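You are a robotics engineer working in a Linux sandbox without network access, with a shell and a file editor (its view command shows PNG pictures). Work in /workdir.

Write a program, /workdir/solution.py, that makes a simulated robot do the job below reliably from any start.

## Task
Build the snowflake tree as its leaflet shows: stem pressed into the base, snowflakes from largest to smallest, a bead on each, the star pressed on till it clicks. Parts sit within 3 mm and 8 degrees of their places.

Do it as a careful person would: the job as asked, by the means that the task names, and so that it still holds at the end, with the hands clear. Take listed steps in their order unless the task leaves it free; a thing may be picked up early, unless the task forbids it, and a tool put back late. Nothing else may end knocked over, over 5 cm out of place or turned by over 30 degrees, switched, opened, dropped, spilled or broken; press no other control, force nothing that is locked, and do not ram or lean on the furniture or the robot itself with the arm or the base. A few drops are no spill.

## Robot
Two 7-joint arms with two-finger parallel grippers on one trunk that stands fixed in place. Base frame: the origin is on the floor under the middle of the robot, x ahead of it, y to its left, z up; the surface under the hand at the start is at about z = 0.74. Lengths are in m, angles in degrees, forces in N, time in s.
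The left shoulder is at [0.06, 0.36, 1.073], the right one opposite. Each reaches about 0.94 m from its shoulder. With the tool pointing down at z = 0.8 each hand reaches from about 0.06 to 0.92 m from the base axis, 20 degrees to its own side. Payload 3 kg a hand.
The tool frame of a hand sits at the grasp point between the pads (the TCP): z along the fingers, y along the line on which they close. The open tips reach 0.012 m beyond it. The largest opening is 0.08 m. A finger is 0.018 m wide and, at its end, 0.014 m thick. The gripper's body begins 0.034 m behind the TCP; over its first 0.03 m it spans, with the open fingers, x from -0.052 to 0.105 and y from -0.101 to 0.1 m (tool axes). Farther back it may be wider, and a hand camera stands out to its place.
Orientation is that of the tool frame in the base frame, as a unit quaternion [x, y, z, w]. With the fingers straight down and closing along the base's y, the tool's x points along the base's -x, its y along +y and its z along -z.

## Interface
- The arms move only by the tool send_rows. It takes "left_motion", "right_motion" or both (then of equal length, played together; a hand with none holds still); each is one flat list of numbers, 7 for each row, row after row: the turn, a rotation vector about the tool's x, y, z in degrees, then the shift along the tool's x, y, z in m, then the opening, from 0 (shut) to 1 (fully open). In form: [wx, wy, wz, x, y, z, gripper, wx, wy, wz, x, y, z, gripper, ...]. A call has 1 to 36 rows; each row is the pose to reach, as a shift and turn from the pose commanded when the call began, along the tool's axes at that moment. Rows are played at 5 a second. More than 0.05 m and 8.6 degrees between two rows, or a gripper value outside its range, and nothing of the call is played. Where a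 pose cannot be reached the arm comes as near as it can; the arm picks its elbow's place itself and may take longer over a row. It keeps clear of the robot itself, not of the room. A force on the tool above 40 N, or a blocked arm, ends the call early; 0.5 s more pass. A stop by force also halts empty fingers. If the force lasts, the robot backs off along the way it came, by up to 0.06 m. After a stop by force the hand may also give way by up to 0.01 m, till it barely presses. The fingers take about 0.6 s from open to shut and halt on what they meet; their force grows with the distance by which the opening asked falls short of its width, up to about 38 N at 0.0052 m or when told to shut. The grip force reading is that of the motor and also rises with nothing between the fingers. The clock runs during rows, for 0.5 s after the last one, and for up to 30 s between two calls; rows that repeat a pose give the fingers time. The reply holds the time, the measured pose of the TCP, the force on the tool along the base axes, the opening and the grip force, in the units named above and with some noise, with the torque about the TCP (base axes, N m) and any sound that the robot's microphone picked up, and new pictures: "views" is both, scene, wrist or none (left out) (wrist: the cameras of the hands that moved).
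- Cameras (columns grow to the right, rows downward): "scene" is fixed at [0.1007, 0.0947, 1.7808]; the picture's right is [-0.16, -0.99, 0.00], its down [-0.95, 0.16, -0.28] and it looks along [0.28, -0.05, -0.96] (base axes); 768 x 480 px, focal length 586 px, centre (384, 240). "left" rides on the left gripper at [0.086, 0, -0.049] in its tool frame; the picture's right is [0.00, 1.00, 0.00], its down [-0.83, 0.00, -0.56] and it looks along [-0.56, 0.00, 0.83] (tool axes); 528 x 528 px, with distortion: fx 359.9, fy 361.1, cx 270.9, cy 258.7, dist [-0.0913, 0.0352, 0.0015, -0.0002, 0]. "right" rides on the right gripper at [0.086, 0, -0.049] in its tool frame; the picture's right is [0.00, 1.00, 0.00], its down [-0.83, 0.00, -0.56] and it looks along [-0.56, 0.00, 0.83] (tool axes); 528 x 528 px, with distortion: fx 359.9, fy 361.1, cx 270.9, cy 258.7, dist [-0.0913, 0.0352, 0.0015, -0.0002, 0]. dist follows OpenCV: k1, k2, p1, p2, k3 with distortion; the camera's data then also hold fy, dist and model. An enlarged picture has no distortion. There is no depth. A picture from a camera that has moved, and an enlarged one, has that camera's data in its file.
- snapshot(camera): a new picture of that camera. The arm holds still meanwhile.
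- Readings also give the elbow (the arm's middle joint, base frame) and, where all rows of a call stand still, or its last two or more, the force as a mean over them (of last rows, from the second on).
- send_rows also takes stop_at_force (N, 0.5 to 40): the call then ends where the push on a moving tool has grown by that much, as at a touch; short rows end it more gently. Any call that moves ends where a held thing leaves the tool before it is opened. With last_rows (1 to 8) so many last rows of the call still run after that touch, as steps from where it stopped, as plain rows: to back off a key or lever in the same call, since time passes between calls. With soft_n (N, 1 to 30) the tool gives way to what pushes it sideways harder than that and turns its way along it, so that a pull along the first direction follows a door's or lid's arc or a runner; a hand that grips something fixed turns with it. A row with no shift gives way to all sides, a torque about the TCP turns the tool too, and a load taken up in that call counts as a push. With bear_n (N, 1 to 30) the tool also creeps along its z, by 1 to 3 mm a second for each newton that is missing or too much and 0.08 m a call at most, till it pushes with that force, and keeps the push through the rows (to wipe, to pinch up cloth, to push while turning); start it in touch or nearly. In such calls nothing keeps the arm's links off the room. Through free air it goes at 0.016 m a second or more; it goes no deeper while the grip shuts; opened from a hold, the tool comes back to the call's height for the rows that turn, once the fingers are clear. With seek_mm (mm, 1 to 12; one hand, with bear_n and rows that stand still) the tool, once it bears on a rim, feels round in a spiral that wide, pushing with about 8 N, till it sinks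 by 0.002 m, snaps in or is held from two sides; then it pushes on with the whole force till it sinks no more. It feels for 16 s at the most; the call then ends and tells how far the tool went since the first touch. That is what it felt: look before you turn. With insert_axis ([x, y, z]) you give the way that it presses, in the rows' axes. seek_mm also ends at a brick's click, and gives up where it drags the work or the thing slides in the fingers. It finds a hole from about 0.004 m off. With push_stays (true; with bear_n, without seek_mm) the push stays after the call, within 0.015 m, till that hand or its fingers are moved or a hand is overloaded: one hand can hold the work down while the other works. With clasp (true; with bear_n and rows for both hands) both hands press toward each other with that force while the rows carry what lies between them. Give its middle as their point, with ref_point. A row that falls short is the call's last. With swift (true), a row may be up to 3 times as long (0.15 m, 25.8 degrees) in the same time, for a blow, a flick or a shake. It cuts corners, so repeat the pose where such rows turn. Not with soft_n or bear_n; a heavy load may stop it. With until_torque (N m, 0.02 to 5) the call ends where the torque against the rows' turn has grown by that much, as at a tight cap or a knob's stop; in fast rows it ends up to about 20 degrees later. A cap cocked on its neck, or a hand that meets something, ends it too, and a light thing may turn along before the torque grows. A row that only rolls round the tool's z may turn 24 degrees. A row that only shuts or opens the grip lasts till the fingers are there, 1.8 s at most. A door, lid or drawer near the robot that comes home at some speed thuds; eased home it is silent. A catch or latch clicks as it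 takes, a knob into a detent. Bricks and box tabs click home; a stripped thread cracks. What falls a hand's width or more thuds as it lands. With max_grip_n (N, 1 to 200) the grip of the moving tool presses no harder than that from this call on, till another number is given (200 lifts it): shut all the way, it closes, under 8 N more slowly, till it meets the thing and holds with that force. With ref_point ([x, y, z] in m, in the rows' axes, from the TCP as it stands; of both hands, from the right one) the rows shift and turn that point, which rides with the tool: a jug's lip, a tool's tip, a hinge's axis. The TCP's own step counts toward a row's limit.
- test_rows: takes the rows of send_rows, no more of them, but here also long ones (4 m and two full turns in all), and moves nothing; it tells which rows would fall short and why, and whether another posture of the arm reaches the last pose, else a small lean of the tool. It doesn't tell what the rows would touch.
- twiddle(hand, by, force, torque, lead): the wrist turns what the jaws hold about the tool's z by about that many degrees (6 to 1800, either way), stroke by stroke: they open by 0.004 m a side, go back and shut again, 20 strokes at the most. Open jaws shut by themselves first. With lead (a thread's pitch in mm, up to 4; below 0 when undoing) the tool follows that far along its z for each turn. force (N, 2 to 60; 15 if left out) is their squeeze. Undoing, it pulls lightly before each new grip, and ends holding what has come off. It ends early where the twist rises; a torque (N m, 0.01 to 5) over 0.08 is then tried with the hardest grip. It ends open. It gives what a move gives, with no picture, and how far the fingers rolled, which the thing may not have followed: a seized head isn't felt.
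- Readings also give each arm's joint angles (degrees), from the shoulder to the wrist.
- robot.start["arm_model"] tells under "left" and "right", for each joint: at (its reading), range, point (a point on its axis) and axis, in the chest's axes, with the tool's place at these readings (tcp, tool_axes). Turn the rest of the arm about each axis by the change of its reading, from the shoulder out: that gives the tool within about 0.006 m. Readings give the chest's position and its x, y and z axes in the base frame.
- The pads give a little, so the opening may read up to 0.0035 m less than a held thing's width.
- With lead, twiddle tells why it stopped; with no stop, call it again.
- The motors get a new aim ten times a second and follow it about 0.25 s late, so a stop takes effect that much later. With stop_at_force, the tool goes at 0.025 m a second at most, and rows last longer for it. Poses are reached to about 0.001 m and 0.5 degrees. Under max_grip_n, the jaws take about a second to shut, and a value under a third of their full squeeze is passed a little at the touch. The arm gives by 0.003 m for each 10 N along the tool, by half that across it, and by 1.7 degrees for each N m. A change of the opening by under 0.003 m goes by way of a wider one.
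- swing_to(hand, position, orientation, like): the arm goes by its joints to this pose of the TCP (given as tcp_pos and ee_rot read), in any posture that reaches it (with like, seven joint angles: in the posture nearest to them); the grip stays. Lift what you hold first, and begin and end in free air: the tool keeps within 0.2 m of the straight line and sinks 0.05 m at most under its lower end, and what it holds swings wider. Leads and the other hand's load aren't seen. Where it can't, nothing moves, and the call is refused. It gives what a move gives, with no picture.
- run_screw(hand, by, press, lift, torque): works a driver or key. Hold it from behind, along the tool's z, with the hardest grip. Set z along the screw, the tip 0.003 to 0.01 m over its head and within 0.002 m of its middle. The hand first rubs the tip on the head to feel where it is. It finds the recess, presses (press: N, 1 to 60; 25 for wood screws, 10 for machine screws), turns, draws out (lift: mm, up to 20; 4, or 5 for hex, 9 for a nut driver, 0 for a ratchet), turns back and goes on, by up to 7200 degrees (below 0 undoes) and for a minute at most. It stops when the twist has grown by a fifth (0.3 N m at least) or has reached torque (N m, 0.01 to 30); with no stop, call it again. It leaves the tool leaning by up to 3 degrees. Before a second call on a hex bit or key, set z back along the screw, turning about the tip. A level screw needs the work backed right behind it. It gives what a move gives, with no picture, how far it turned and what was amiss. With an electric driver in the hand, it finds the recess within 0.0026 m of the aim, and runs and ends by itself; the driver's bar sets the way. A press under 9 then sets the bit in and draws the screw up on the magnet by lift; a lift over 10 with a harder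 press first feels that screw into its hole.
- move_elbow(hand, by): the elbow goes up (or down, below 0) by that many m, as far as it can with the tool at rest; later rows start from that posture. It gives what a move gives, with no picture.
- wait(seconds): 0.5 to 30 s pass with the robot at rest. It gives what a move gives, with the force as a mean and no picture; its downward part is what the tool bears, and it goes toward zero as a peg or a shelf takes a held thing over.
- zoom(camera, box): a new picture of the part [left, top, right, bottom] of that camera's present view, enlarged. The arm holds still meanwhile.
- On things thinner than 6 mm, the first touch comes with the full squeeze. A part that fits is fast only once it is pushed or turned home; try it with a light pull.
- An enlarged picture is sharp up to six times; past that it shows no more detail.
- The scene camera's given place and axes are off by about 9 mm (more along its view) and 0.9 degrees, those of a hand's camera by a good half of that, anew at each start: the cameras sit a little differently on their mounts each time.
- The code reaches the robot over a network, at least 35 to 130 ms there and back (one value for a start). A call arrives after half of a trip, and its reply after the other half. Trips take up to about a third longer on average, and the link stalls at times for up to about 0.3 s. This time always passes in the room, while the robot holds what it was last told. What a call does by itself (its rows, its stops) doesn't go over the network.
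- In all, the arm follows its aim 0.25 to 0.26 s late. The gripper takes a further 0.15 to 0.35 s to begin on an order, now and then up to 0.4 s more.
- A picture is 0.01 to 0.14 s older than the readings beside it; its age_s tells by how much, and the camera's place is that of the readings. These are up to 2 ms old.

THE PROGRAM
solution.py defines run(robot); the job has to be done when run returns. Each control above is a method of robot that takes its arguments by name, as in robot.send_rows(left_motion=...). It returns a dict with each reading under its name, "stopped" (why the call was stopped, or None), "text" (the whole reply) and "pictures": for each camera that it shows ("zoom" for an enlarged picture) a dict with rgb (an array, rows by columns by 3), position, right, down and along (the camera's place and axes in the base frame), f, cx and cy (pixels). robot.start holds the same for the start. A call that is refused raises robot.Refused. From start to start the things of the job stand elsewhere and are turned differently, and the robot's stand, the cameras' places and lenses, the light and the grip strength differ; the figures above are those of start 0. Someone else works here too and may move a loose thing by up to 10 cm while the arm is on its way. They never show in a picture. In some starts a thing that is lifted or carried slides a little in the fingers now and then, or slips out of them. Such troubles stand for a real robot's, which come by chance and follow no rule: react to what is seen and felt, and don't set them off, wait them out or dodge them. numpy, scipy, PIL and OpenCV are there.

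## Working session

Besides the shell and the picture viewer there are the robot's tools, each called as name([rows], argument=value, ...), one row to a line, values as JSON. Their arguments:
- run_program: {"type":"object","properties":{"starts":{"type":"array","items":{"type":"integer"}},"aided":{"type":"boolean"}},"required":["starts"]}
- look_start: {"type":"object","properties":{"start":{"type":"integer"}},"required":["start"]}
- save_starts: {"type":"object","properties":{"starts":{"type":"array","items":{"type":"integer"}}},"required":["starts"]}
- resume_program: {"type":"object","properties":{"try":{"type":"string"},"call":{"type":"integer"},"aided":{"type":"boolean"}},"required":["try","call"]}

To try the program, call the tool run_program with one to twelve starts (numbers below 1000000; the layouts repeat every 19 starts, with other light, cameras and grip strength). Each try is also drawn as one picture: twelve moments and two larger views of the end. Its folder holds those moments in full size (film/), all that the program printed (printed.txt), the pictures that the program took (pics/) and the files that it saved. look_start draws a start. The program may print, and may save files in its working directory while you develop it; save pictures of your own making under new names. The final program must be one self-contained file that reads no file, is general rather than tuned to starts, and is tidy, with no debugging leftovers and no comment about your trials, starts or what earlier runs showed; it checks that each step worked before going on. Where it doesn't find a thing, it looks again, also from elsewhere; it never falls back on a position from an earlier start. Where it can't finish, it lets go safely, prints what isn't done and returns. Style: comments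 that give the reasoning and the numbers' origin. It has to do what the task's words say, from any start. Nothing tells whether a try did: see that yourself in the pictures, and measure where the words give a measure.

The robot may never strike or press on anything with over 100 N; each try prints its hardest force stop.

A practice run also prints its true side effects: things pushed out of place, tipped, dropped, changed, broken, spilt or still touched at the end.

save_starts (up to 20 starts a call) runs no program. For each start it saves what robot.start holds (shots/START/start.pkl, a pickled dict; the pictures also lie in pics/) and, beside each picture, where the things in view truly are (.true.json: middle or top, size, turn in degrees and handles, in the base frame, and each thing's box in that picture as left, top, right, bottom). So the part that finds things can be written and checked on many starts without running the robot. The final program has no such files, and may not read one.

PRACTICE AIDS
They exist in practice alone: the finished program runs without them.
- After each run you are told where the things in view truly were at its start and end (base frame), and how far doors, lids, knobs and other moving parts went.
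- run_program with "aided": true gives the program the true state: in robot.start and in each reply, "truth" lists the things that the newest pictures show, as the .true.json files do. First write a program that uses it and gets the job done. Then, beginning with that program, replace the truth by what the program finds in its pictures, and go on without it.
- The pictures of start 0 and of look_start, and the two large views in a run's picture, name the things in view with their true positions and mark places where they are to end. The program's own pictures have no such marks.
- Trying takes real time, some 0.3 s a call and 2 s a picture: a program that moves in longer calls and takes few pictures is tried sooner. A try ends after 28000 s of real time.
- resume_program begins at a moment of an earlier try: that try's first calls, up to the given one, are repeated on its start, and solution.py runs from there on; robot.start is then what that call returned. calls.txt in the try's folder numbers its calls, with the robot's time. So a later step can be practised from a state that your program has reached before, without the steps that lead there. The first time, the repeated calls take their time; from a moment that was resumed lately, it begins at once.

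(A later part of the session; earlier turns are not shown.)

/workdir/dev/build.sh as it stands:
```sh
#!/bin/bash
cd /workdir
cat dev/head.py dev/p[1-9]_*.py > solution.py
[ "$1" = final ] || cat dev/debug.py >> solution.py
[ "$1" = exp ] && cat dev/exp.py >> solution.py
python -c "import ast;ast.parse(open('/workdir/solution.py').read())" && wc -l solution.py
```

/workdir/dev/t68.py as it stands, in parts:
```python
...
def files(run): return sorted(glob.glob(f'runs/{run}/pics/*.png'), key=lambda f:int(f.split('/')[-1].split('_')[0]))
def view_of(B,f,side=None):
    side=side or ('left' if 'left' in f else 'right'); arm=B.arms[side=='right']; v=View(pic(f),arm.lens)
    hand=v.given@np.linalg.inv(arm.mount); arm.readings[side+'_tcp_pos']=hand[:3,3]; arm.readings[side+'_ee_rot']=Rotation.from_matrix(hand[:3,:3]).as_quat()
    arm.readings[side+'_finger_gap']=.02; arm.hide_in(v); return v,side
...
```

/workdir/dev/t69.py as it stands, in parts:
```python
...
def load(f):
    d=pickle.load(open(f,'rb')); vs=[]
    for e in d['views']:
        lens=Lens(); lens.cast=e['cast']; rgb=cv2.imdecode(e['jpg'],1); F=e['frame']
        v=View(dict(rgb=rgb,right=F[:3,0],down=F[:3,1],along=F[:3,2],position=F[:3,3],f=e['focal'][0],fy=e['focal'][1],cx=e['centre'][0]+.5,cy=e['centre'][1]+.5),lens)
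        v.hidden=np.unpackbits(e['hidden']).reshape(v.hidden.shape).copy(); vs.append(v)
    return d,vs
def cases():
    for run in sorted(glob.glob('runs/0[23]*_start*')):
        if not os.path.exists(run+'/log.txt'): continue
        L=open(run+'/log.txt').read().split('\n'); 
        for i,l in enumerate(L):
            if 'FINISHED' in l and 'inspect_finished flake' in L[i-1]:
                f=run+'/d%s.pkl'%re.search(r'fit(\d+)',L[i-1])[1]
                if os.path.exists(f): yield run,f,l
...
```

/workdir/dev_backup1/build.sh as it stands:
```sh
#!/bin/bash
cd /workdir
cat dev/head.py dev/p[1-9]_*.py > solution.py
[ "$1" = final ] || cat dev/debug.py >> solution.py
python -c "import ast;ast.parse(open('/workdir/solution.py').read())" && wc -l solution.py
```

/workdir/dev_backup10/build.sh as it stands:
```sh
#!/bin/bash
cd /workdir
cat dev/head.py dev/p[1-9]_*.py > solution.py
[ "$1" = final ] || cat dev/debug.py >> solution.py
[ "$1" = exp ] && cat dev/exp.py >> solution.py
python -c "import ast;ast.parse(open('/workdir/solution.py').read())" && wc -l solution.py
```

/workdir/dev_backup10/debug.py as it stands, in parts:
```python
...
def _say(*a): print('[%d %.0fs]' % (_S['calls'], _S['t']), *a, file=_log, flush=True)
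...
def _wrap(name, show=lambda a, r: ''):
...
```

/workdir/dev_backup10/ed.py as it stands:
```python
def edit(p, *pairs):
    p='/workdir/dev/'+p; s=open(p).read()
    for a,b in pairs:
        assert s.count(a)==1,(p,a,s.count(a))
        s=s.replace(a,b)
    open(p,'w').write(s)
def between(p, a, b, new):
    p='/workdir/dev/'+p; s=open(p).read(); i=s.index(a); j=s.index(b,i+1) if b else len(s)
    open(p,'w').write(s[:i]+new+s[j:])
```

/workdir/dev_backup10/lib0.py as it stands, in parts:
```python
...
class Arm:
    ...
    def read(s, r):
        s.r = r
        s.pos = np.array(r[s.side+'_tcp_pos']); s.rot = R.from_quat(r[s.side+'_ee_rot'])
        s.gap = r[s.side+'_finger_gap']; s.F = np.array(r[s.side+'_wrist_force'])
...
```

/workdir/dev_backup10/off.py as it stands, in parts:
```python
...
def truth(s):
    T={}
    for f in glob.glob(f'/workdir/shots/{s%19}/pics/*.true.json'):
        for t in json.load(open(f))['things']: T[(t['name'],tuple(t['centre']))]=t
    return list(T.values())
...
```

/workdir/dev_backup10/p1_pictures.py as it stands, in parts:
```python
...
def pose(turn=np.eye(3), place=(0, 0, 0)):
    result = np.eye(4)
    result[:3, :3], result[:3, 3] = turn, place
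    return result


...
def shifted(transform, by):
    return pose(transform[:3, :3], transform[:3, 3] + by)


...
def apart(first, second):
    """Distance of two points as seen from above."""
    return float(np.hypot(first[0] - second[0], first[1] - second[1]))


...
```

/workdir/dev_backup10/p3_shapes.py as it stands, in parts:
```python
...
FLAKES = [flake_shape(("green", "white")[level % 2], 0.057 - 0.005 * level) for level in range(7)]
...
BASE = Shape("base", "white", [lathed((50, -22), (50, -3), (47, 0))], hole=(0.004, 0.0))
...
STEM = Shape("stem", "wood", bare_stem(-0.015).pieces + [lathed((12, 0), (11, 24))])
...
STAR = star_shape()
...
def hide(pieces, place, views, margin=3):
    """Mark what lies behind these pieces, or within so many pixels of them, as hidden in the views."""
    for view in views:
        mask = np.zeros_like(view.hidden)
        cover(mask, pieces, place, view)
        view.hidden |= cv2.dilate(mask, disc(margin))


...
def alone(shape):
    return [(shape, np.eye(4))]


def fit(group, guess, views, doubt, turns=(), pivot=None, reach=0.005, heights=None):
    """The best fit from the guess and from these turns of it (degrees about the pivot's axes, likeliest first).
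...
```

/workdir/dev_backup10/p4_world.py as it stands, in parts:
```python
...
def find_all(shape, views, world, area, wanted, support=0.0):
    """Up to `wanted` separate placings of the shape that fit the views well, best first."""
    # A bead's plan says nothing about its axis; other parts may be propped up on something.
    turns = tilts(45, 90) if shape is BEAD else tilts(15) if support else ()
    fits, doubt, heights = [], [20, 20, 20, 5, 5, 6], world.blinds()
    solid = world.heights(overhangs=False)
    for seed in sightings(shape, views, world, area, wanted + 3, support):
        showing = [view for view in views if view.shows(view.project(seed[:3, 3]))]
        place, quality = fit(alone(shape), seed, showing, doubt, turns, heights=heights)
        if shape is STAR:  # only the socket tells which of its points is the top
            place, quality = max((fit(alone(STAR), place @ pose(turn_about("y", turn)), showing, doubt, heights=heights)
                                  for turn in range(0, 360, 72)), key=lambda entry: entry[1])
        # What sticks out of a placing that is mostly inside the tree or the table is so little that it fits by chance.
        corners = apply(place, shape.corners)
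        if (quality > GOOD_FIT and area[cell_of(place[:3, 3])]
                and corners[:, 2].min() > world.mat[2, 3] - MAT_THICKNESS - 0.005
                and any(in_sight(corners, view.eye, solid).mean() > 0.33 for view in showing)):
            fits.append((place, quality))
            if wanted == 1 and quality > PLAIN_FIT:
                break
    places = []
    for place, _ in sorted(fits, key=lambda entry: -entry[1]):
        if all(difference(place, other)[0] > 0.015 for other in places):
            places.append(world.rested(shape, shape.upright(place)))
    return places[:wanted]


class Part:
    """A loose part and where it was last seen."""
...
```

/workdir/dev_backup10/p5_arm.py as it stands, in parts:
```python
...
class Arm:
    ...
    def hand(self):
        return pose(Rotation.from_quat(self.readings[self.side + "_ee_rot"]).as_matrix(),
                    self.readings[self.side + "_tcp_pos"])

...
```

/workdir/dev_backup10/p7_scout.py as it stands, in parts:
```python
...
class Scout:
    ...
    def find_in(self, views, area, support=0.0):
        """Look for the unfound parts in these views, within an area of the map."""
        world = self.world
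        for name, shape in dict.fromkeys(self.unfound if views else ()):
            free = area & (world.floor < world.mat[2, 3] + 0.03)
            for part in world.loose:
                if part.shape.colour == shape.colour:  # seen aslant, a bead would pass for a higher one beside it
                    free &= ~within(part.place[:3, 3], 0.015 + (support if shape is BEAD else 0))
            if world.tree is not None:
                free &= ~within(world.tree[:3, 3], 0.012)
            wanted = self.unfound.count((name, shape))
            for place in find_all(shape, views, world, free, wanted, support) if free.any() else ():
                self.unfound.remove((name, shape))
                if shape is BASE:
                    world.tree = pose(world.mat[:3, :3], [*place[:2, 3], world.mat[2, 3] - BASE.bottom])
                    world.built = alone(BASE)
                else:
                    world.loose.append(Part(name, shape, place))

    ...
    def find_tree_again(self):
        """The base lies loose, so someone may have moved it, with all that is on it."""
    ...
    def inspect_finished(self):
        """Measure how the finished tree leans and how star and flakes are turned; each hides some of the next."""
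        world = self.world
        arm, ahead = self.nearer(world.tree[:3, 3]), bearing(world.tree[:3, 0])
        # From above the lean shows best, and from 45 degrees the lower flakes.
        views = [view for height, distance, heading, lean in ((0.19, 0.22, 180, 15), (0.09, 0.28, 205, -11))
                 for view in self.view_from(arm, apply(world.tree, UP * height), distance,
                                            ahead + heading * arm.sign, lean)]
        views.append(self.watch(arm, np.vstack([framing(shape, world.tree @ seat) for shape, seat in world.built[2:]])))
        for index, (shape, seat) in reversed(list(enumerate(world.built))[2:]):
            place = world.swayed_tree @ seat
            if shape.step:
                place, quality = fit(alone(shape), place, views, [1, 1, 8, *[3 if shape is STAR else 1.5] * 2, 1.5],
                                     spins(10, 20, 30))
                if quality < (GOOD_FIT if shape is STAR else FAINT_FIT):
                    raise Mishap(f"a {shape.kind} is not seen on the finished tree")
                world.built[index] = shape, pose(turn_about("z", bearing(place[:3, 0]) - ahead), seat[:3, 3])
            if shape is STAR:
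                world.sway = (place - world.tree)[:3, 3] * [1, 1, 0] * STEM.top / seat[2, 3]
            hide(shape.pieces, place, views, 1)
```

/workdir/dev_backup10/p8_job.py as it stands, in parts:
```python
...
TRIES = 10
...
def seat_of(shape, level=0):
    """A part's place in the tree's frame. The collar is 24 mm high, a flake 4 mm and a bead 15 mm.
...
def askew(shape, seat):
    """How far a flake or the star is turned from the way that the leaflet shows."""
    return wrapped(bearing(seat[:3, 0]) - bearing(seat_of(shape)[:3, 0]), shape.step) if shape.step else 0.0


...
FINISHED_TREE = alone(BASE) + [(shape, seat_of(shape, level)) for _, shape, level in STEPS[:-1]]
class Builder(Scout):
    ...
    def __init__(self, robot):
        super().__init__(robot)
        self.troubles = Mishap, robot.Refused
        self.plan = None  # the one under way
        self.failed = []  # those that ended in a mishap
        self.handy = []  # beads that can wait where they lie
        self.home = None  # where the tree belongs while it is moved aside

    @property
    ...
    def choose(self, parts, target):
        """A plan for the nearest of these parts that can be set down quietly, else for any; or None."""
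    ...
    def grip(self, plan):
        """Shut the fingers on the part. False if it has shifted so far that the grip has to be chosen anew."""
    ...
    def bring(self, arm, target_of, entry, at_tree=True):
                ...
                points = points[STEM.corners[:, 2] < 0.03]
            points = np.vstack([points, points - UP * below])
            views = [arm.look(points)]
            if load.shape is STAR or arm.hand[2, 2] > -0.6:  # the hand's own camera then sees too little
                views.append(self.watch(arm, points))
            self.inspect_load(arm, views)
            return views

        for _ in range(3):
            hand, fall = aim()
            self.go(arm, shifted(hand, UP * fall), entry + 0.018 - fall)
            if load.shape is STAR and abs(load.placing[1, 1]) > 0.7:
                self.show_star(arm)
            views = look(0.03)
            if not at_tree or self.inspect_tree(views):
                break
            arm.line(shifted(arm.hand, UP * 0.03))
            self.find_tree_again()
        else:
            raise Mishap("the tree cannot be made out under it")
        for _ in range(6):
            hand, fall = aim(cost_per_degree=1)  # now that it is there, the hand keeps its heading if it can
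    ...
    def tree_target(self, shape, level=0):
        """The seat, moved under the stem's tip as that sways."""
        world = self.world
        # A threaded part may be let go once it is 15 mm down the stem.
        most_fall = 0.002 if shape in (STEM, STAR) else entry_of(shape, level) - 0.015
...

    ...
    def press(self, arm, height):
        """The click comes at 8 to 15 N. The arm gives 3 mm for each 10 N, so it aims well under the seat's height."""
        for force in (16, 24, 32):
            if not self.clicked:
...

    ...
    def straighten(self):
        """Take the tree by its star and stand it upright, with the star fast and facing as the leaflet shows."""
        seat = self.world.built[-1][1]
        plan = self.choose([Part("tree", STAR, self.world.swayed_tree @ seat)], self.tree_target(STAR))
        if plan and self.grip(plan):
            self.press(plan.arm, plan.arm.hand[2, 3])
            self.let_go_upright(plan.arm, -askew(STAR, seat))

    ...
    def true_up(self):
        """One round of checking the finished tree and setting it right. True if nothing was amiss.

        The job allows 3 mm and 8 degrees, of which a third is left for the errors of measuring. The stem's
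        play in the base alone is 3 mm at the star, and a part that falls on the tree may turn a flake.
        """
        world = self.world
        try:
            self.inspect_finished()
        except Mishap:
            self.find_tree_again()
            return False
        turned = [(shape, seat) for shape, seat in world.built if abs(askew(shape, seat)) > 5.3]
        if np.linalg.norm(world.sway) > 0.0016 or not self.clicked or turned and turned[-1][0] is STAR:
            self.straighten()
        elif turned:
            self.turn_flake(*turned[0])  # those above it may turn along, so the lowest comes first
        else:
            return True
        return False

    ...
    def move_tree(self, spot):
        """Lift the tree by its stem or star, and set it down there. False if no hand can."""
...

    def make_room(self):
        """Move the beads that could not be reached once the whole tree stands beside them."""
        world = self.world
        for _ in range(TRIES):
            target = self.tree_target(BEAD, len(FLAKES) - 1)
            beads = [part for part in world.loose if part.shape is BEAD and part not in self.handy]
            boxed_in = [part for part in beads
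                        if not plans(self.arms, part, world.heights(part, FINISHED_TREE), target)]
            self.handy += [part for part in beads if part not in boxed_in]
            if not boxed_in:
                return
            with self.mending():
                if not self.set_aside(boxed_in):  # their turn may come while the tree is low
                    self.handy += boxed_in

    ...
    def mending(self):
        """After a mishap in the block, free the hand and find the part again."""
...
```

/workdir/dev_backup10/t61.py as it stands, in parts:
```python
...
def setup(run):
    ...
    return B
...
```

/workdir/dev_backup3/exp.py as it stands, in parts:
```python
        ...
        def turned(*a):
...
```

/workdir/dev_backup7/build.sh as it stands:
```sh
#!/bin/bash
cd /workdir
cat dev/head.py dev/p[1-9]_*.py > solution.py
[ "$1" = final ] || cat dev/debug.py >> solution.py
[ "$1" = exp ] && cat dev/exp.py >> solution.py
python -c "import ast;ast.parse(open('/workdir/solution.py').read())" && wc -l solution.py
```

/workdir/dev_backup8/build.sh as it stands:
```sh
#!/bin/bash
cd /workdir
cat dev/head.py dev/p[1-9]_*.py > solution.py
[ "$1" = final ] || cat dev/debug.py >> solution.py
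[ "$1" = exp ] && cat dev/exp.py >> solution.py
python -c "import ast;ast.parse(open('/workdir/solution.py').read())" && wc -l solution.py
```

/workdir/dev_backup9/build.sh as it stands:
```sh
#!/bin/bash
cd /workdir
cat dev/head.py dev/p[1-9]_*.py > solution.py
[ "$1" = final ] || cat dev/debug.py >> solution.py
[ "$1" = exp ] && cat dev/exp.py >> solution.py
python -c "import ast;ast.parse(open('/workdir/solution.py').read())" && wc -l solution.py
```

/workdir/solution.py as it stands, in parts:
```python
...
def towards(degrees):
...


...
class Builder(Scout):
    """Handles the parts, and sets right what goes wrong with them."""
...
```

```bash
cd /workdir; cat > dev/t70.py <<'EOF'
__name__='x'
exec(open('/workdir/dev/t69.py').read())
seen=set(); R=[]
for run,f,l in cases():
    if run in seen: continue
    seen.add(run)
    d,vs=load(f); T=d['truth']
    if not T: continue
    n=int(f[-7:-4]); ds=[pickle.load(open(f[:-7]+'%03d.pkl'%k,'rb')) for k in range(n-7,n+1)]
    s=int(run.split('start')[1]); nominal=[t for t in truth(s) if 'stem' in t['name']][0]['centre'][:2]+np.array([.04,.15])
    guess=pose(place=[*nominal,d['guess'][2,3]-.026])
    P=np.array([e['place'][:3,3] for e in ds])-guess[:3,3]
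    TP=np.array([t['centre'] for t in T if t['centre'][2]>.79 and apart(t['centre'],nominal)<.01])-guess[:3,3]
    line=lambda P: np.polyfit(P[:,2]+.008,P[:,:2],1)[1]*1e3
    hide(FLAKES[0].pieces,d['place'],vs,1); out=[]
    for z in (.3,3):
        p,q=fit(alone(BASE),guess,vs,[.01,.01,.01,5,5,z],reach=.008); b=p[:3,3]-guess[:3,3]; out.append(b*1e3)
    row=[line(TP),out[0][:2],out[1][:2],line(P),line(np.vstack([P,[*b[:2],-.008]])),P[-1,:2]*1e3]; R.append(row)
    print(run[5:].ljust(12),len(TP),'true line',row[0].round(1),'base',out[0].round(1),'zfree',out[1].round(1),'line',row[3].round(1),'line+b',row[4].round(1),'f1',row[5].round(1),flush=True)
R=np.array(R); print('mean',R.mean(0).round(2).tolist()); print('rms',np.sqrt((R**2).sum(-1).mean(0)).round(2),'max',np.linalg.norm(R,axis=-1).max(0).round(2))
EOF
python dev/t70.py
```

```text
022_start13  16 true line [0.6 0.4] base [ 0.5 -0.   0.1] zfree [0.4 0.2 0.3] line [0.2 0.5] line+b [0.3 0.4] f1 [-0.2  0.9]
023_start55  16 true line [-0.2 -0.3] base [-0.9 -0.4 -0.1] zfree [-0.1  1.4 -1.5] line [-0.7 -0.5] line+b [-0.5  0.3] f1 [-0.6 -0.8]
023_start56  17 true line [0.6 0. ] base [-1.   1.7  0.1] zfree [-1.   1.4  0.4] line [-1.3  0.9] line+b [-1.2  1.1] f1 [-1.3  0.7]
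023_start61  16 true line [-0.1  0.1] base [ 0.6  1.3 -0. ] zfree [ 0.6  1.5 -0.2] line [-0.   0.5] line+b [0.2 0.9] f1 [-0.1  0.3]
023_start66  17 true line [1.3 0.9] base [0.  1.  0.1] zfree [-0.   1.1  0.1] line [-0.4  0.6] line+b [-0.2  0.8] f1 [-0.2  0.3]
023_start68  17 true line [0.  0.2] base [-0.4  0.6  0.1] zfree [-0.5  0.8  0.3] line [-0.7  0.1] line+b [-0.6  0.4] f1 [-1.2  0.1]
023_start74  16 true line [ 0.2 -0.2] base [ 0.5 -0.2 -0.2] zfree [ 1.1  1.  -1.1] line [ 0.1 -0.5] line+b [0.5 0.1] f1 [ 0.1 -0.4]
024_start36  16 true line [ 0.2 -0.5] base [0.1 0.5 0.1] zfree [0.  0.3 0.3] line [-0.1 -0.5] line+b [-0.  -0.1] f1 [-0.3 -0.1]
024_start8   16 true line [-0.1 -0.4] base [-0.3 -1.3  0.2] zfree [-0.5 -0.8  0.8] line [-0.7 -0.3] line+b [-0.6 -0.5] f1 [-0.9 -0.2]
025_start23  16 true line [1.1 0.6] base [ 0.9  1.8 -0.1] zfree [ 1.2  2.5 -0.7] line [1.  1.3] line+b [1.1 1.8] f1 [1.1 1.3]
025_start36  16 true line [-0.  0.] base [-0.5  0.4 -0. ] zfree [-0.5  0.5 -0.1] line [-0.6 -0.8] line+b [-0.6 -0.3] f1 [-0.9 -0.8]
025_start45  18 true line [-0.5 -0.5] base [1.1 0.6 0. ] zfree [1.  0.6 0.1] line [0.8 1. ] line+b [0.9 0.8] f1 [0.8 0.5]
025_start54  16 true line [-0.1  1.6] base [0.4 1.7 0.3] zfree [0.1 2.3 0.7] line [0.4 1.6] line+b [0.3 1.9] f1 [0.6 1.6]
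025_start70  16 true line [0.6 0.8] base [ 1.6  1.8 -0. ] zfree [ 1.6  1.8 -0.1] line [1.7 2. ] line+b [1.7 1.9] f1 [1.5 1.2]
030_start12  16 true line [-0.3  0.3] base [ 1.7  1.5 -0. ] zfree [ 2.   2.  -0.9] line [1.2 0.7] line+b [1.5 1.2] f1 [1.2 1.1]
039_start11  16 true line [0.1 0.3] base [ 0.9 -0.6  0.2] zfree [ 0.7 -0.2  0.6] line [0.1 0.3] line+b [0.3 0.1] f1 [-0.4 -0.1]
039_start14  16 true line [-0.1  0.2] base [-0.3  0.9  0. ] zfree [-0.3  1.   0. ] line [-1.   0.5] line+b [-0.7  0.7] f1 [-1.1  0.5]
039_start18  16 true line [ 0.6 -0.4] base [ 0.7 -0.  -0.1] zfree [ 0.9  0.5 -0.7] line [ 0.9 -0.3] line+b [0.9 0. ] f1 [ 1.  -0.5]
039_start2   16 true line [0.2 0.5] base [ 1.3 -0.3  0.2] zfree [1.  0.3 0.8] line [0.8 0.2] line+b [0.9 0.2] f1 [1.  0.3]
039_start7   16 true line [0.9 0.4] base [ 1.6 -0.2  0.1] zfree [ 1.5 -0.1  0.3] line [1.3 0.3] line+b [1.4 0.1] f1 [ 1.  -0.3]
mean [[0.24, 0.21], [0.43, 0.55], [0.47, 0.91], [0.15, 0.37], [0.27, 0.59], [0.06, 0.28]]
rms [0.78 1.38 1.54 1.17 1.24 1.15] max [1.64 2.45 2.8  2.67 2.57 1.94]
```

```bash
cd /workdir; cat > dev/t71.py <<'EOF'
__name__='x'
exec(open('/workdir/dev/t69.py').read())
seen={}; R=[]
for run,f,l in cases():
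    seen[run]=seen.get(run,0)+1
    if seen[run] not in (1,4): continue
    d,vs=load(f); T=d['truth']
    if not T: continue
    n=int(f[-7:-4]); ds=[pickle.load(open(f[:-7]+'%03d.pkl'%k,'rb')) for k in range(n-7,n+1)]
    s=int(run.split('start')[1]); nominal=[t for t in truth(s) if 'stem' in t['name']][0]['centre'][:2]+np.array([.04,.15])
    guess=pose(place=[*nominal,d['guess'][2,3]-.026])
    P=np.array([e['place'][:3,3] for e in ds])-guess[:3,3]
    TP=np.array([t['centre'] for t in T if t['centre'][2]>.79 and apart(t['centre'],nominal)<.01 for _ in range(1 if t['name'].endswith(('bead','flake')) else 4)])-guess[:3,3]
    line=lambda P: np.polyfit(P[:,2]+.008,P[:,:2],1)[0]*1e3*.2
    hide(FLAKES[0].pieces,d['place'],vs,1)
    p,q=fit(alone(BASE),guess,vs,[.01,.01,.01,5,5,.3],reach=.008); b=p[:3,3]-guess[:3,3]
    sway=np.array(l.split('sway')[1].strip(' []').split(),float)*.193/.17
    true=line(TP); Pb=np.vstack([P,[*b[:2],-.008]]); Pw=np.vstack([Pb,P[0],P[0],Pb[-1]])
    row=[sway-true,(P[0]-b)[:2]*1e3-true,line(P)-true,line(Pb)-true,line(Pw)-true]; R.append(row)
    tree=P[0,:2]*1e3-sway
    print(run[5:].ljust(12),'true lean',true.round(1),'errors: now',row[0].round(1),'star-base',row[1].round(1),'line',row[2].round(1),'line+b',row[3].round(1),' base-tree',(b[:2]*1e3-tree).round(1),flush=True)
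R=np.array(R); print('mean',R.mean(0).round(2).tolist()); print('rms',np.sqrt((R**2).sum(-1).mean(0)).round(2),'max',np.linalg.norm(R,axis=-1).max(0).round(2))
EOF
python dev/t71.py
```

```text
022_start13  true lean [-0.6  3.7] errors: now [ 1.6 -0.7] star-base [0.8 0.4] line [1.3 0.3] line+b [1.1 0.6]  base-tree [ 0.8 -1.1]
022_start13  true lean [-0.2  1.5] errors: now [ 0.6 -1.8] star-base [-0.3 -0.5] line [ 0.3 -0.8] line+b [-0.1 -0.4]  base-tree [ 0.9 -1.4]
023_start55  true lean [-0.9 -0.9] errors: now [0.4 0.8] star-base [1.1 0.5] line [0.8 0.5] line+b [0.9 0.4]  base-tree [-0.7  0.3]
023_start56  true lean [-0.8 -1.2] errors: now [-0.1  0.3] star-base [ 0.7 -1.1] line [ 1.2 -0.4] line+b [ 1.  -0.9]  base-tree [-0.8  1.4]
023_start61  true lean [ 0.  -1.3] errors: now [-0.   0.5] star-base [-0.5 -0.4] line [0.1 0.4] line+b [-0.3 -0.1]  base-tree [0.5 0.9]
023_start66  true lean [-0.6 -0.9] errors: now [0.7 0.6] star-base [ 0.2 -0. ] line [0.4 0.6] line+b [0.1 0.3]  base-tree [0.5 0.6]
023_start68  true lean [-1.3 -1.3] errors: now [1.1 1.7] star-base [0.5 0.2] line [0.7 0.9] line+b [0.5 0.5]  base-tree [0.6 1.5]
023_start74  true lean [-1.4  0. ] errors: now [1.5 0.6] star-base [0.2 0.6] line [0.2 0.7] line+b [-0.   0.5]  base-tree [1.3 0.1]
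024_start36  true lean [1.  0.5] errors: now [-0.7 -0.2] star-base [-0.4 -1.2] line [-0.1 -0.3] line+b [-0.3 -0.9]  base-tree [-0.3  1. ]
024_start8   true lean [0.  2.6] errors: now [-1.3 -1.1] star-base [-1.2  0.2] line [-1.  -0.5] line+b [-1.3  0.1]  base-tree [-0.1 -1.3]
024_start8   true lean [-0.2  1.3] errors: now [-0.8 -0.3] star-base [-1.   1.5] line [-0.6  0.3] line+b [-1.  1.]  base-tree [ 0.2 -1.9]
025_start23  true lean [-0.1 -0.4] errors: now [ 0.6 -0.1] star-base [ 0.5 -0.5] line [0.1 0.1] line+b [ 0.2 -0.1]  base-tree [0.1 0.4]
025_start23  true lean [-0.5 -1.1] errors: now [1.1 1. ] star-base [1.1 0.9] line [0.4 0.9] line+b [0.7 0.8]  base-tree [-0.1  0.1]
025_start36  true lean [0. 0.] errors: now [0.1 0.2] star-base [ 0.4 -0.5] line [0.6 0.6] line+b [ 0.5 -0.2]  base-tree [-0.3  0.7]
025_start36  true lean [ 0.3 -0.4] errors: now [-0.6  0.5] star-base [-0.1 -0.3] line [0.  0.3] line+b [-0.2 -0.1]  base-tree [-0.5  0.9]
025_start45  true lean [ 0.7 -0.3] errors: now [-0.1 -1.2] star-base [-1.  -0.7] line [-1.  -1.1] line+b [-1.1 -0.9]  base-tree [ 1.  -0.4]
025_start45  true lean [ 0.7 -1.2] errors: now [ 0.3 -1.4] star-base [-0.5 -1.2] line [-0.7 -1.4] line+b [-0.8 -1.4]  base-tree [ 0.8 -0.2]
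025_start54  true lean [-0.8  0.3] errors: now [-0.  1.] star-base [ 0.1 -0.6] line [ 0.1 -0.3] line+b [ 0.1 -0.4]  base-tree [-0.1  1.5]
025_start54  true lean [-0.7  0.1] errors: now [-0.1  0.9] star-base [ 0.1 -0.3] line [-0.1 -0.2] line+b [ 0.  -0.2]  base-tree [-0.2  1.2]
025_start70  true lean [-0.6 -0.6] errors: now [ 0.8 -0.6] star-base [-0.3 -1. ] line [-0.5 -0.9] line+b [-0.5 -0.7]  base-tree [1.1 0.3]
025_start70  true lean [-0.2 -1. ] errors: now [0.5 0.1] star-base [-0.8 -0.3] line [-0.5 -0.1] line+b [-0.7 -0.2]  base-tree [1.4 0.4]
030_start12  true lean [ 1.5 -0.2] errors: now [0.3 1.2] star-base [-1.5 -0.1] line [-0.8  0.6] line+b [-1.2  0. ]  base-tree [1.7 1.3]
039_start11  true lean [-1.2  0.8] errors: now [ 1.1 -0.8] star-base [-0.   0.2] line [ 0.7 -0.5] line+b [0.2 0. ]  base-tree [ 1.1 -1. ]
039_start11  true lean [-0.3 -0.7] errors: now [0.5 0.3] star-base [-0.2  1.5] line [0.1 0.3] line+b [-0.3  1. ]  base-tree [ 0.7 -1.2]
039_start14  true lean [-1.  -1.3] errors: now [0.2 0.3] star-base [-0.1 -0.5] line [0.6 0.2] line+b [ 0.3 -0.1]  base-tree [0.3 0.8]
039_start14  true lean [-1.3 -1.3] errors: now [0.7 0.2] star-base [ 0.3 -0.6] line [0.9 0.2] line+b [ 0.5 -0.1]  base-tree [0.4 0.7]
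039_start18  true lean [ 0.3 -0.5] errors: now [ 0.  -0.2] star-base [-0.3 -0.5] line [-0.5 -0.3] line+b [-0.4 -0.4]  base-tree [0.3 0.3]
039_start18  true lean [ 0.4 -0.6] errors: now [ 0.  -0.2] star-base [-0.4 -0.6] line [-0.3 -0.5] line+b [-0.3 -0.6]  base-tree [0.4 0.4]
039_start2   true lean [-0.  -1.4] errors: now [0.4 1. ] star-base [-0.1  0.4] line [0.4 0.3] line+b [0.1 0.5]  base-tree [0.5 0.6]
039_start2   true lean [-0.2 -1.5] errors: now [0.7 1.4] star-base [0.1 0.8] line [0.2 0.5] line+b [-0.1  0.7]  base-tree [0.6 0.6]
039_start7   true lean [ 0.1 -2.4] errors: now [0.7 1.3] star-base [-0.1  0.7] line [0.3 0.1] line+b [0.1 0.4]  base-tree [0.8 0.5]
039_start7   true lean [ 0.1 -0.9] errors: now [0.6 0.1] star-base [-0.  -0.4] line [ 0.6 -1.1] line+b [ 0.4 -0.8]  base-tree [0.6 0.6]
mean [[0.34, 0.16], [-0.09, -0.1], [0.11, -0.02], [-0.06, -0.05], [-0.02, -0.07]]
rms [1.12 0.94 0.85 0.85 0.84] max [2.01 1.81 1.54 1.61 1.41]
```

```bash
cd /workdir; grep -n "swayed_tree" -A6 dev/p4_world.py | head -30; grep -n "sway" dev/p4_world.py; python - <<'EOF'
exec(open('dev/ed.py').read())
edit('p7_scout.py',
('''        """Measure how the finished tree leans and how star and flakes are turned; each hides some of the next."""
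''','''        """Measure where the finished tree stands, how it leans and how star and flakes are turned."""
'''),
('''        for index, (shape, seat) in reversed(list(enumerate(world.built))[2:]):
            place = world.swayed_tree @ seat
            if shape.step:
''','''        place, middles = world.swayed_tree @ world.built[-1][1], []
        # From the top down: each part is sought under the one before, which hides some of it.
        for index, (shape, seat) in reversed(list(enumerate(world.built))[2:]):
            place = shifted(world.tree @ seat, (place - world.tree)[:3, 3] * [1, 1, 0])
            if shape.step:
'''),
('''            if shape is STAR:
                world.sway = (place - world.tree)[:3, 3] * [1, 1, 0] * STEM.top / seat[2, 3]
            hide(shape.pieces, place, views, 1)
''','''                middles.append(place[:3, 3])
            hide(shape.pieces, place, views, 1)
        # The base may have slid, so foot and lean are both taken from the line through these middles.
        middles = np.array(middles)
        slope, world.tree[:2, 3] = np.polyfit(middles[:, 2] - world.tree[2, 3], middles[:, :2], 1)
        world.sway = np.append(slope * STEM.top, 0)
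'''))
edit('p8_job.py',
('''        self.home = None  # where the tree belongs while it is moved aside
''','''        self.home = None  # where the tree belongs while it is moved aside or has slid
'''),
('''        seat = self.world.built[-1][1]
        plan = self.choose([Part("tree", STAR, self.world.swayed_tree @ seat)], self.tree_target(STAR))
        if plan and self.grip(plan):
            self.press(plan.arm, plan.arm.hand[2, 3])
''','''        world, seat = self.world, self.world.built[-1][1]
        plan = self.choose([Part("tree", STAR, world.swayed_tree @ seat)], self.tree_target(STAR))
        if plan and self.grip(plan):
            # The look from near by corrects where the whole tree was seen from afar; its lean stays as measured.
            world.tree[:2, 3] += (plan.part.place - world.swayed_tree @ seat)[:2, 3]
            self.press(plan.arm, plan.arm.hand[2, 3])
'''),
('''        world = self.world
        try:
            self.inspect_finished()
        except Mishap:
            self.find_tree_again()
            return False
''','''        world, stood = self.world, self.world.tree[:3, 3].copy()
        try:
            self.inspect_finished()
        except Mishap:
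            self.find_tree_again()
            return False
        if self.home is None and apart(stood, world.tree[:3, 3]) > 0.003:
            self.home = stood
'''),
('''            self.straighten()
        elif turned:
''','''            self.straighten()
        elif self.home is not None:
            self.move_tree_home()
        elif turned:
'''),
('''    def make_room(self):
''','''    def move_tree_home(self):
        """Put the tree back if it was moved aside or has slid."""
        for _ in range(3):
            if self.home is not None and apart(self.home, self.world.tree[:3, 3]) > 0.002:
                with self.mending():
                    self.move_tree(self.home)
        self.home = None

    def make_room(self):
'''),
('''            for _ in range(3):
                if self.home is not None and apart(self.home, self.world.tree[:3, 3]) > 0.002:
                    with self.mending():
                        self.move_tree(self.home)
            self.home = None
        for _ in range(2 * TRIES):''','''            self.move_tree_home()
        for _ in range(2 * TRIES):'''))
EOF
cat > dev/t72.py <<'EOF'
__name__='x'
exec(open('/workdir/dev/t68.py').read().split('ims=[]')[0])
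for run in sys.argv[1:]:
    B=setup(run); w=B.world; s=int(run.split('start')[1]); nominal=[t for t in truth(s) if 'stem' in t['name']][0]['centre'][:2]+np.array([.04,.15])
    fs=files(run)[-3:]; a,side=view_of(B,fs[0]); b,_=view_of(B,fs[1]); c,_=view_of(B,fs[2],'left' if side=='right' else 'right')
    w.built=list(FINISHED_TREE)+[(STAR,seat_of(STAR))]; q=[[a],[b]]; stood=w.tree[:2,3].copy()
    B.view_from=lambda *k: q.pop(0); B.watch=lambda *k: c
    B.inspect_finished()
    print('   ',run,'foot-nominal',((w.tree[:2,3]-nominal)*1e3).round(1),'foot-survey',((w.tree[:2,3]-stood)*1e3).round(1),'sway',(w.sway*1e3).round(1),'%.1f'%(np.linalg.norm(w.sway)*1e3),np.round([askew(*e) for e in w.built if e[0].step],1),flush=True)
EOF
(python dev/t72.py 041_start398 041_start380 041_start382 041_start392 041_start396 041_start397 > /tmp/o1 2>&1 &  python dev/t72.py $(ls runs | grep ^040_) > /tmp/o2 2>&1; wait); cat /tmp/o1 /tmp/o2 | grep -v '^mat'
```

```text
225:    def swayed_tree(self):
226-        return pose(turn_between(UP, unit(UP * STEM.top + self.sway)) @ self.tree[:3, :3], self.tree[:3, 3])
227-
228-    def on_mat(self, points, margin=0.0):
229-        local = (np.asarray(points)[..., :2] - self.mat[:2, 3]) @ self.mat[:2, :2]
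230-        return np.all(abs(local) < MAT_SIZE / 2 + margin, axis=-1)
231-
--
272:            stamp(heights, shape, self.swayed_tree @ seat)
273-        return heights
274-
275-    def lying_on(self, part):
276-        """The other loose parts that lie over some of this one."""
277-        corners, covers = apply(part.place, part.shape.corners), []
278-        for other in self.loose:
221:        self.sway = np.zeros(3)  # how far the stem's tip is off the upright: it has a degree of play in the base
225:    def swayed_tree(self):
226:        return pose(turn_between(UP, unit(UP * STEM.top + self.sway)) @ self.tree[:3, :3], self.tree[:3, 3])
272:            stamp(heights, shape, self.swayed_tree @ seat)
    041_start398 foot-nominal [ 1.  -6.1] foot-survey [ 1.8 -5.5] sway [-0.8  4.3  0. ] 4.4 [ 2.3  2.8  3.7  3.4  2.3  2.8  3.3 -0.5]
    041_start380 foot-nominal [1.5 0.8] foot-survey [1.6 1.6] sway [-0.1 -0.4  0. ] 0.4 [ 0.  -0.1 -0.4 -0.1 -0.4 -0.6 -0.2 -2.2]
    041_start382 foot-nominal [1.7 1.5] foot-survey [1.7 0.4] sway [-0.2 -1.1  0. ] 1.1 [ 5.2 -0.6  1.2 -0.7 -0.3 -1.  -0.7  1.8]
    041_start392 foot-nominal [ 0.7 -0.1] foot-survey [1.5 0.3] sway [-0.  -0.1  0. ] 0.1 [ 0.2 -0.  -0.3 -0.1  0.7  0.2 -0.1 -2.9]
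    041_start396 foot-nominal [-1.2  0.9] foot-survey [-1.1  0.6] sway [ 0.4 -1.9  0. ] 2.0 [-0.3  0.2  0.   1.3 -0.2 -0.3 -0.   0.8]
    041_start397 foot-nominal [ 0.5 -0.5] foot-survey [-0.  -0.2] sway [0.1 0.  0. ] 0.1 [ 0.1  0.1 -0.3  0.2  0.  -0.1  0.3 -3.7]
    040_start384 foot-nominal [0.7 0.6] foot-survey [1.3 0.2] sway [ 0.2 -0.2  0. ] 0.3 [-0.   0.1 -0.7 -0.   0.3 -0.3 -0.1  0.3]
    040_start385 foot-nominal [-0.6 -0.3] foot-survey [ 0.2 -0.2] sway [0.3 0.3 0. ] 0.4 [ 0.5 -0.3  0.1 -0.2 -0.4 -0.2  0.1 -2.4]
    040_start388 foot-nominal [ 1. -0.] foot-survey [0.8 0.6] sway [-0.1  0.   0. ] 0.1 [-0.1 -0.1  0.8  0.3  0.3  0.  -0.1  0.7]
    040_start390 foot-nominal [-0.6 -1.2] foot-survey [-0.3  0.3] sway [0.9 1.  0. ] 1.3 [-0.1 -0.1  0.9  0.2 -0.8  0.1 -0.5 -0.4]
    040_start393 foot-nominal [-1.5  0.1] foot-survey [-1.5  0.9] sway [ 0.5 -0.1  0. ] 0.5 [-0.1  0.1 -0.  -0.2  0.6 -0.3  0.4  0.2]
    040_start395 foot-nominal [-0.  -2.4] foot-survey [ 0. -1.] sway [0.5 0.8 0. ] 1.0 [ 1.5  1.6  0.9  0.5  4.3  3.3  3.4 -0.3]
```

```bash
cd /workdir; cat > dev/exp_drag.py <<'EOF'


_lgu = Builder.let_go_upright
def _dragged(self, arm, turn=0.0):
    if arm.load.shape is STAR and arm.load.name != 'tree' and not any(p.part.shape is STAR for p in self.failed):
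        rng = np.random.default_rng(int(abs(self.arms[0].robot.start['left_tcp_pos'][1]) * 1e4))
        off = towards(rng.uniform(0, 360))[:2] * rng.choice([.006, .009, .013, .018])
        _say('FORCED DRAG', off * 1e3); print('forced drag', (off * 1e3).round(1))
        self.world.tree[:2, 3] += off
        try: _lgu(self, arm, turn)
        finally: self.world.tree[:2, 3] -= off
    else: _lgu(self, arm, turn)
Builder.let_go_upright = _dragged
_wrap('move_tree_home')
_if2 = Builder.inspect_finished
def _ifin2(self):
    _if2(self); T = _S['truth']; P = np.array([t['centre'] for t in T if t['centre'][2] > .79 and apart(t['centre'], self.world.tree[:3, 3]) < .012])
    s, f = np.polyfit(P[:, 2] - .774, P[:, :2], 1) if len(P) > 3 else (np.zeros(2), np.zeros(2))
    _say('  FOOT', self.world.tree[:2, 3], 'true', f, 'true sway', (s * 170).round(1), 'home', self.home)
Builder.inspect_finished = _ifin2
EOF
dev/build.sh; cat dev/exp_drag.py >> solution.py
```

```text
2327 solution.py
```

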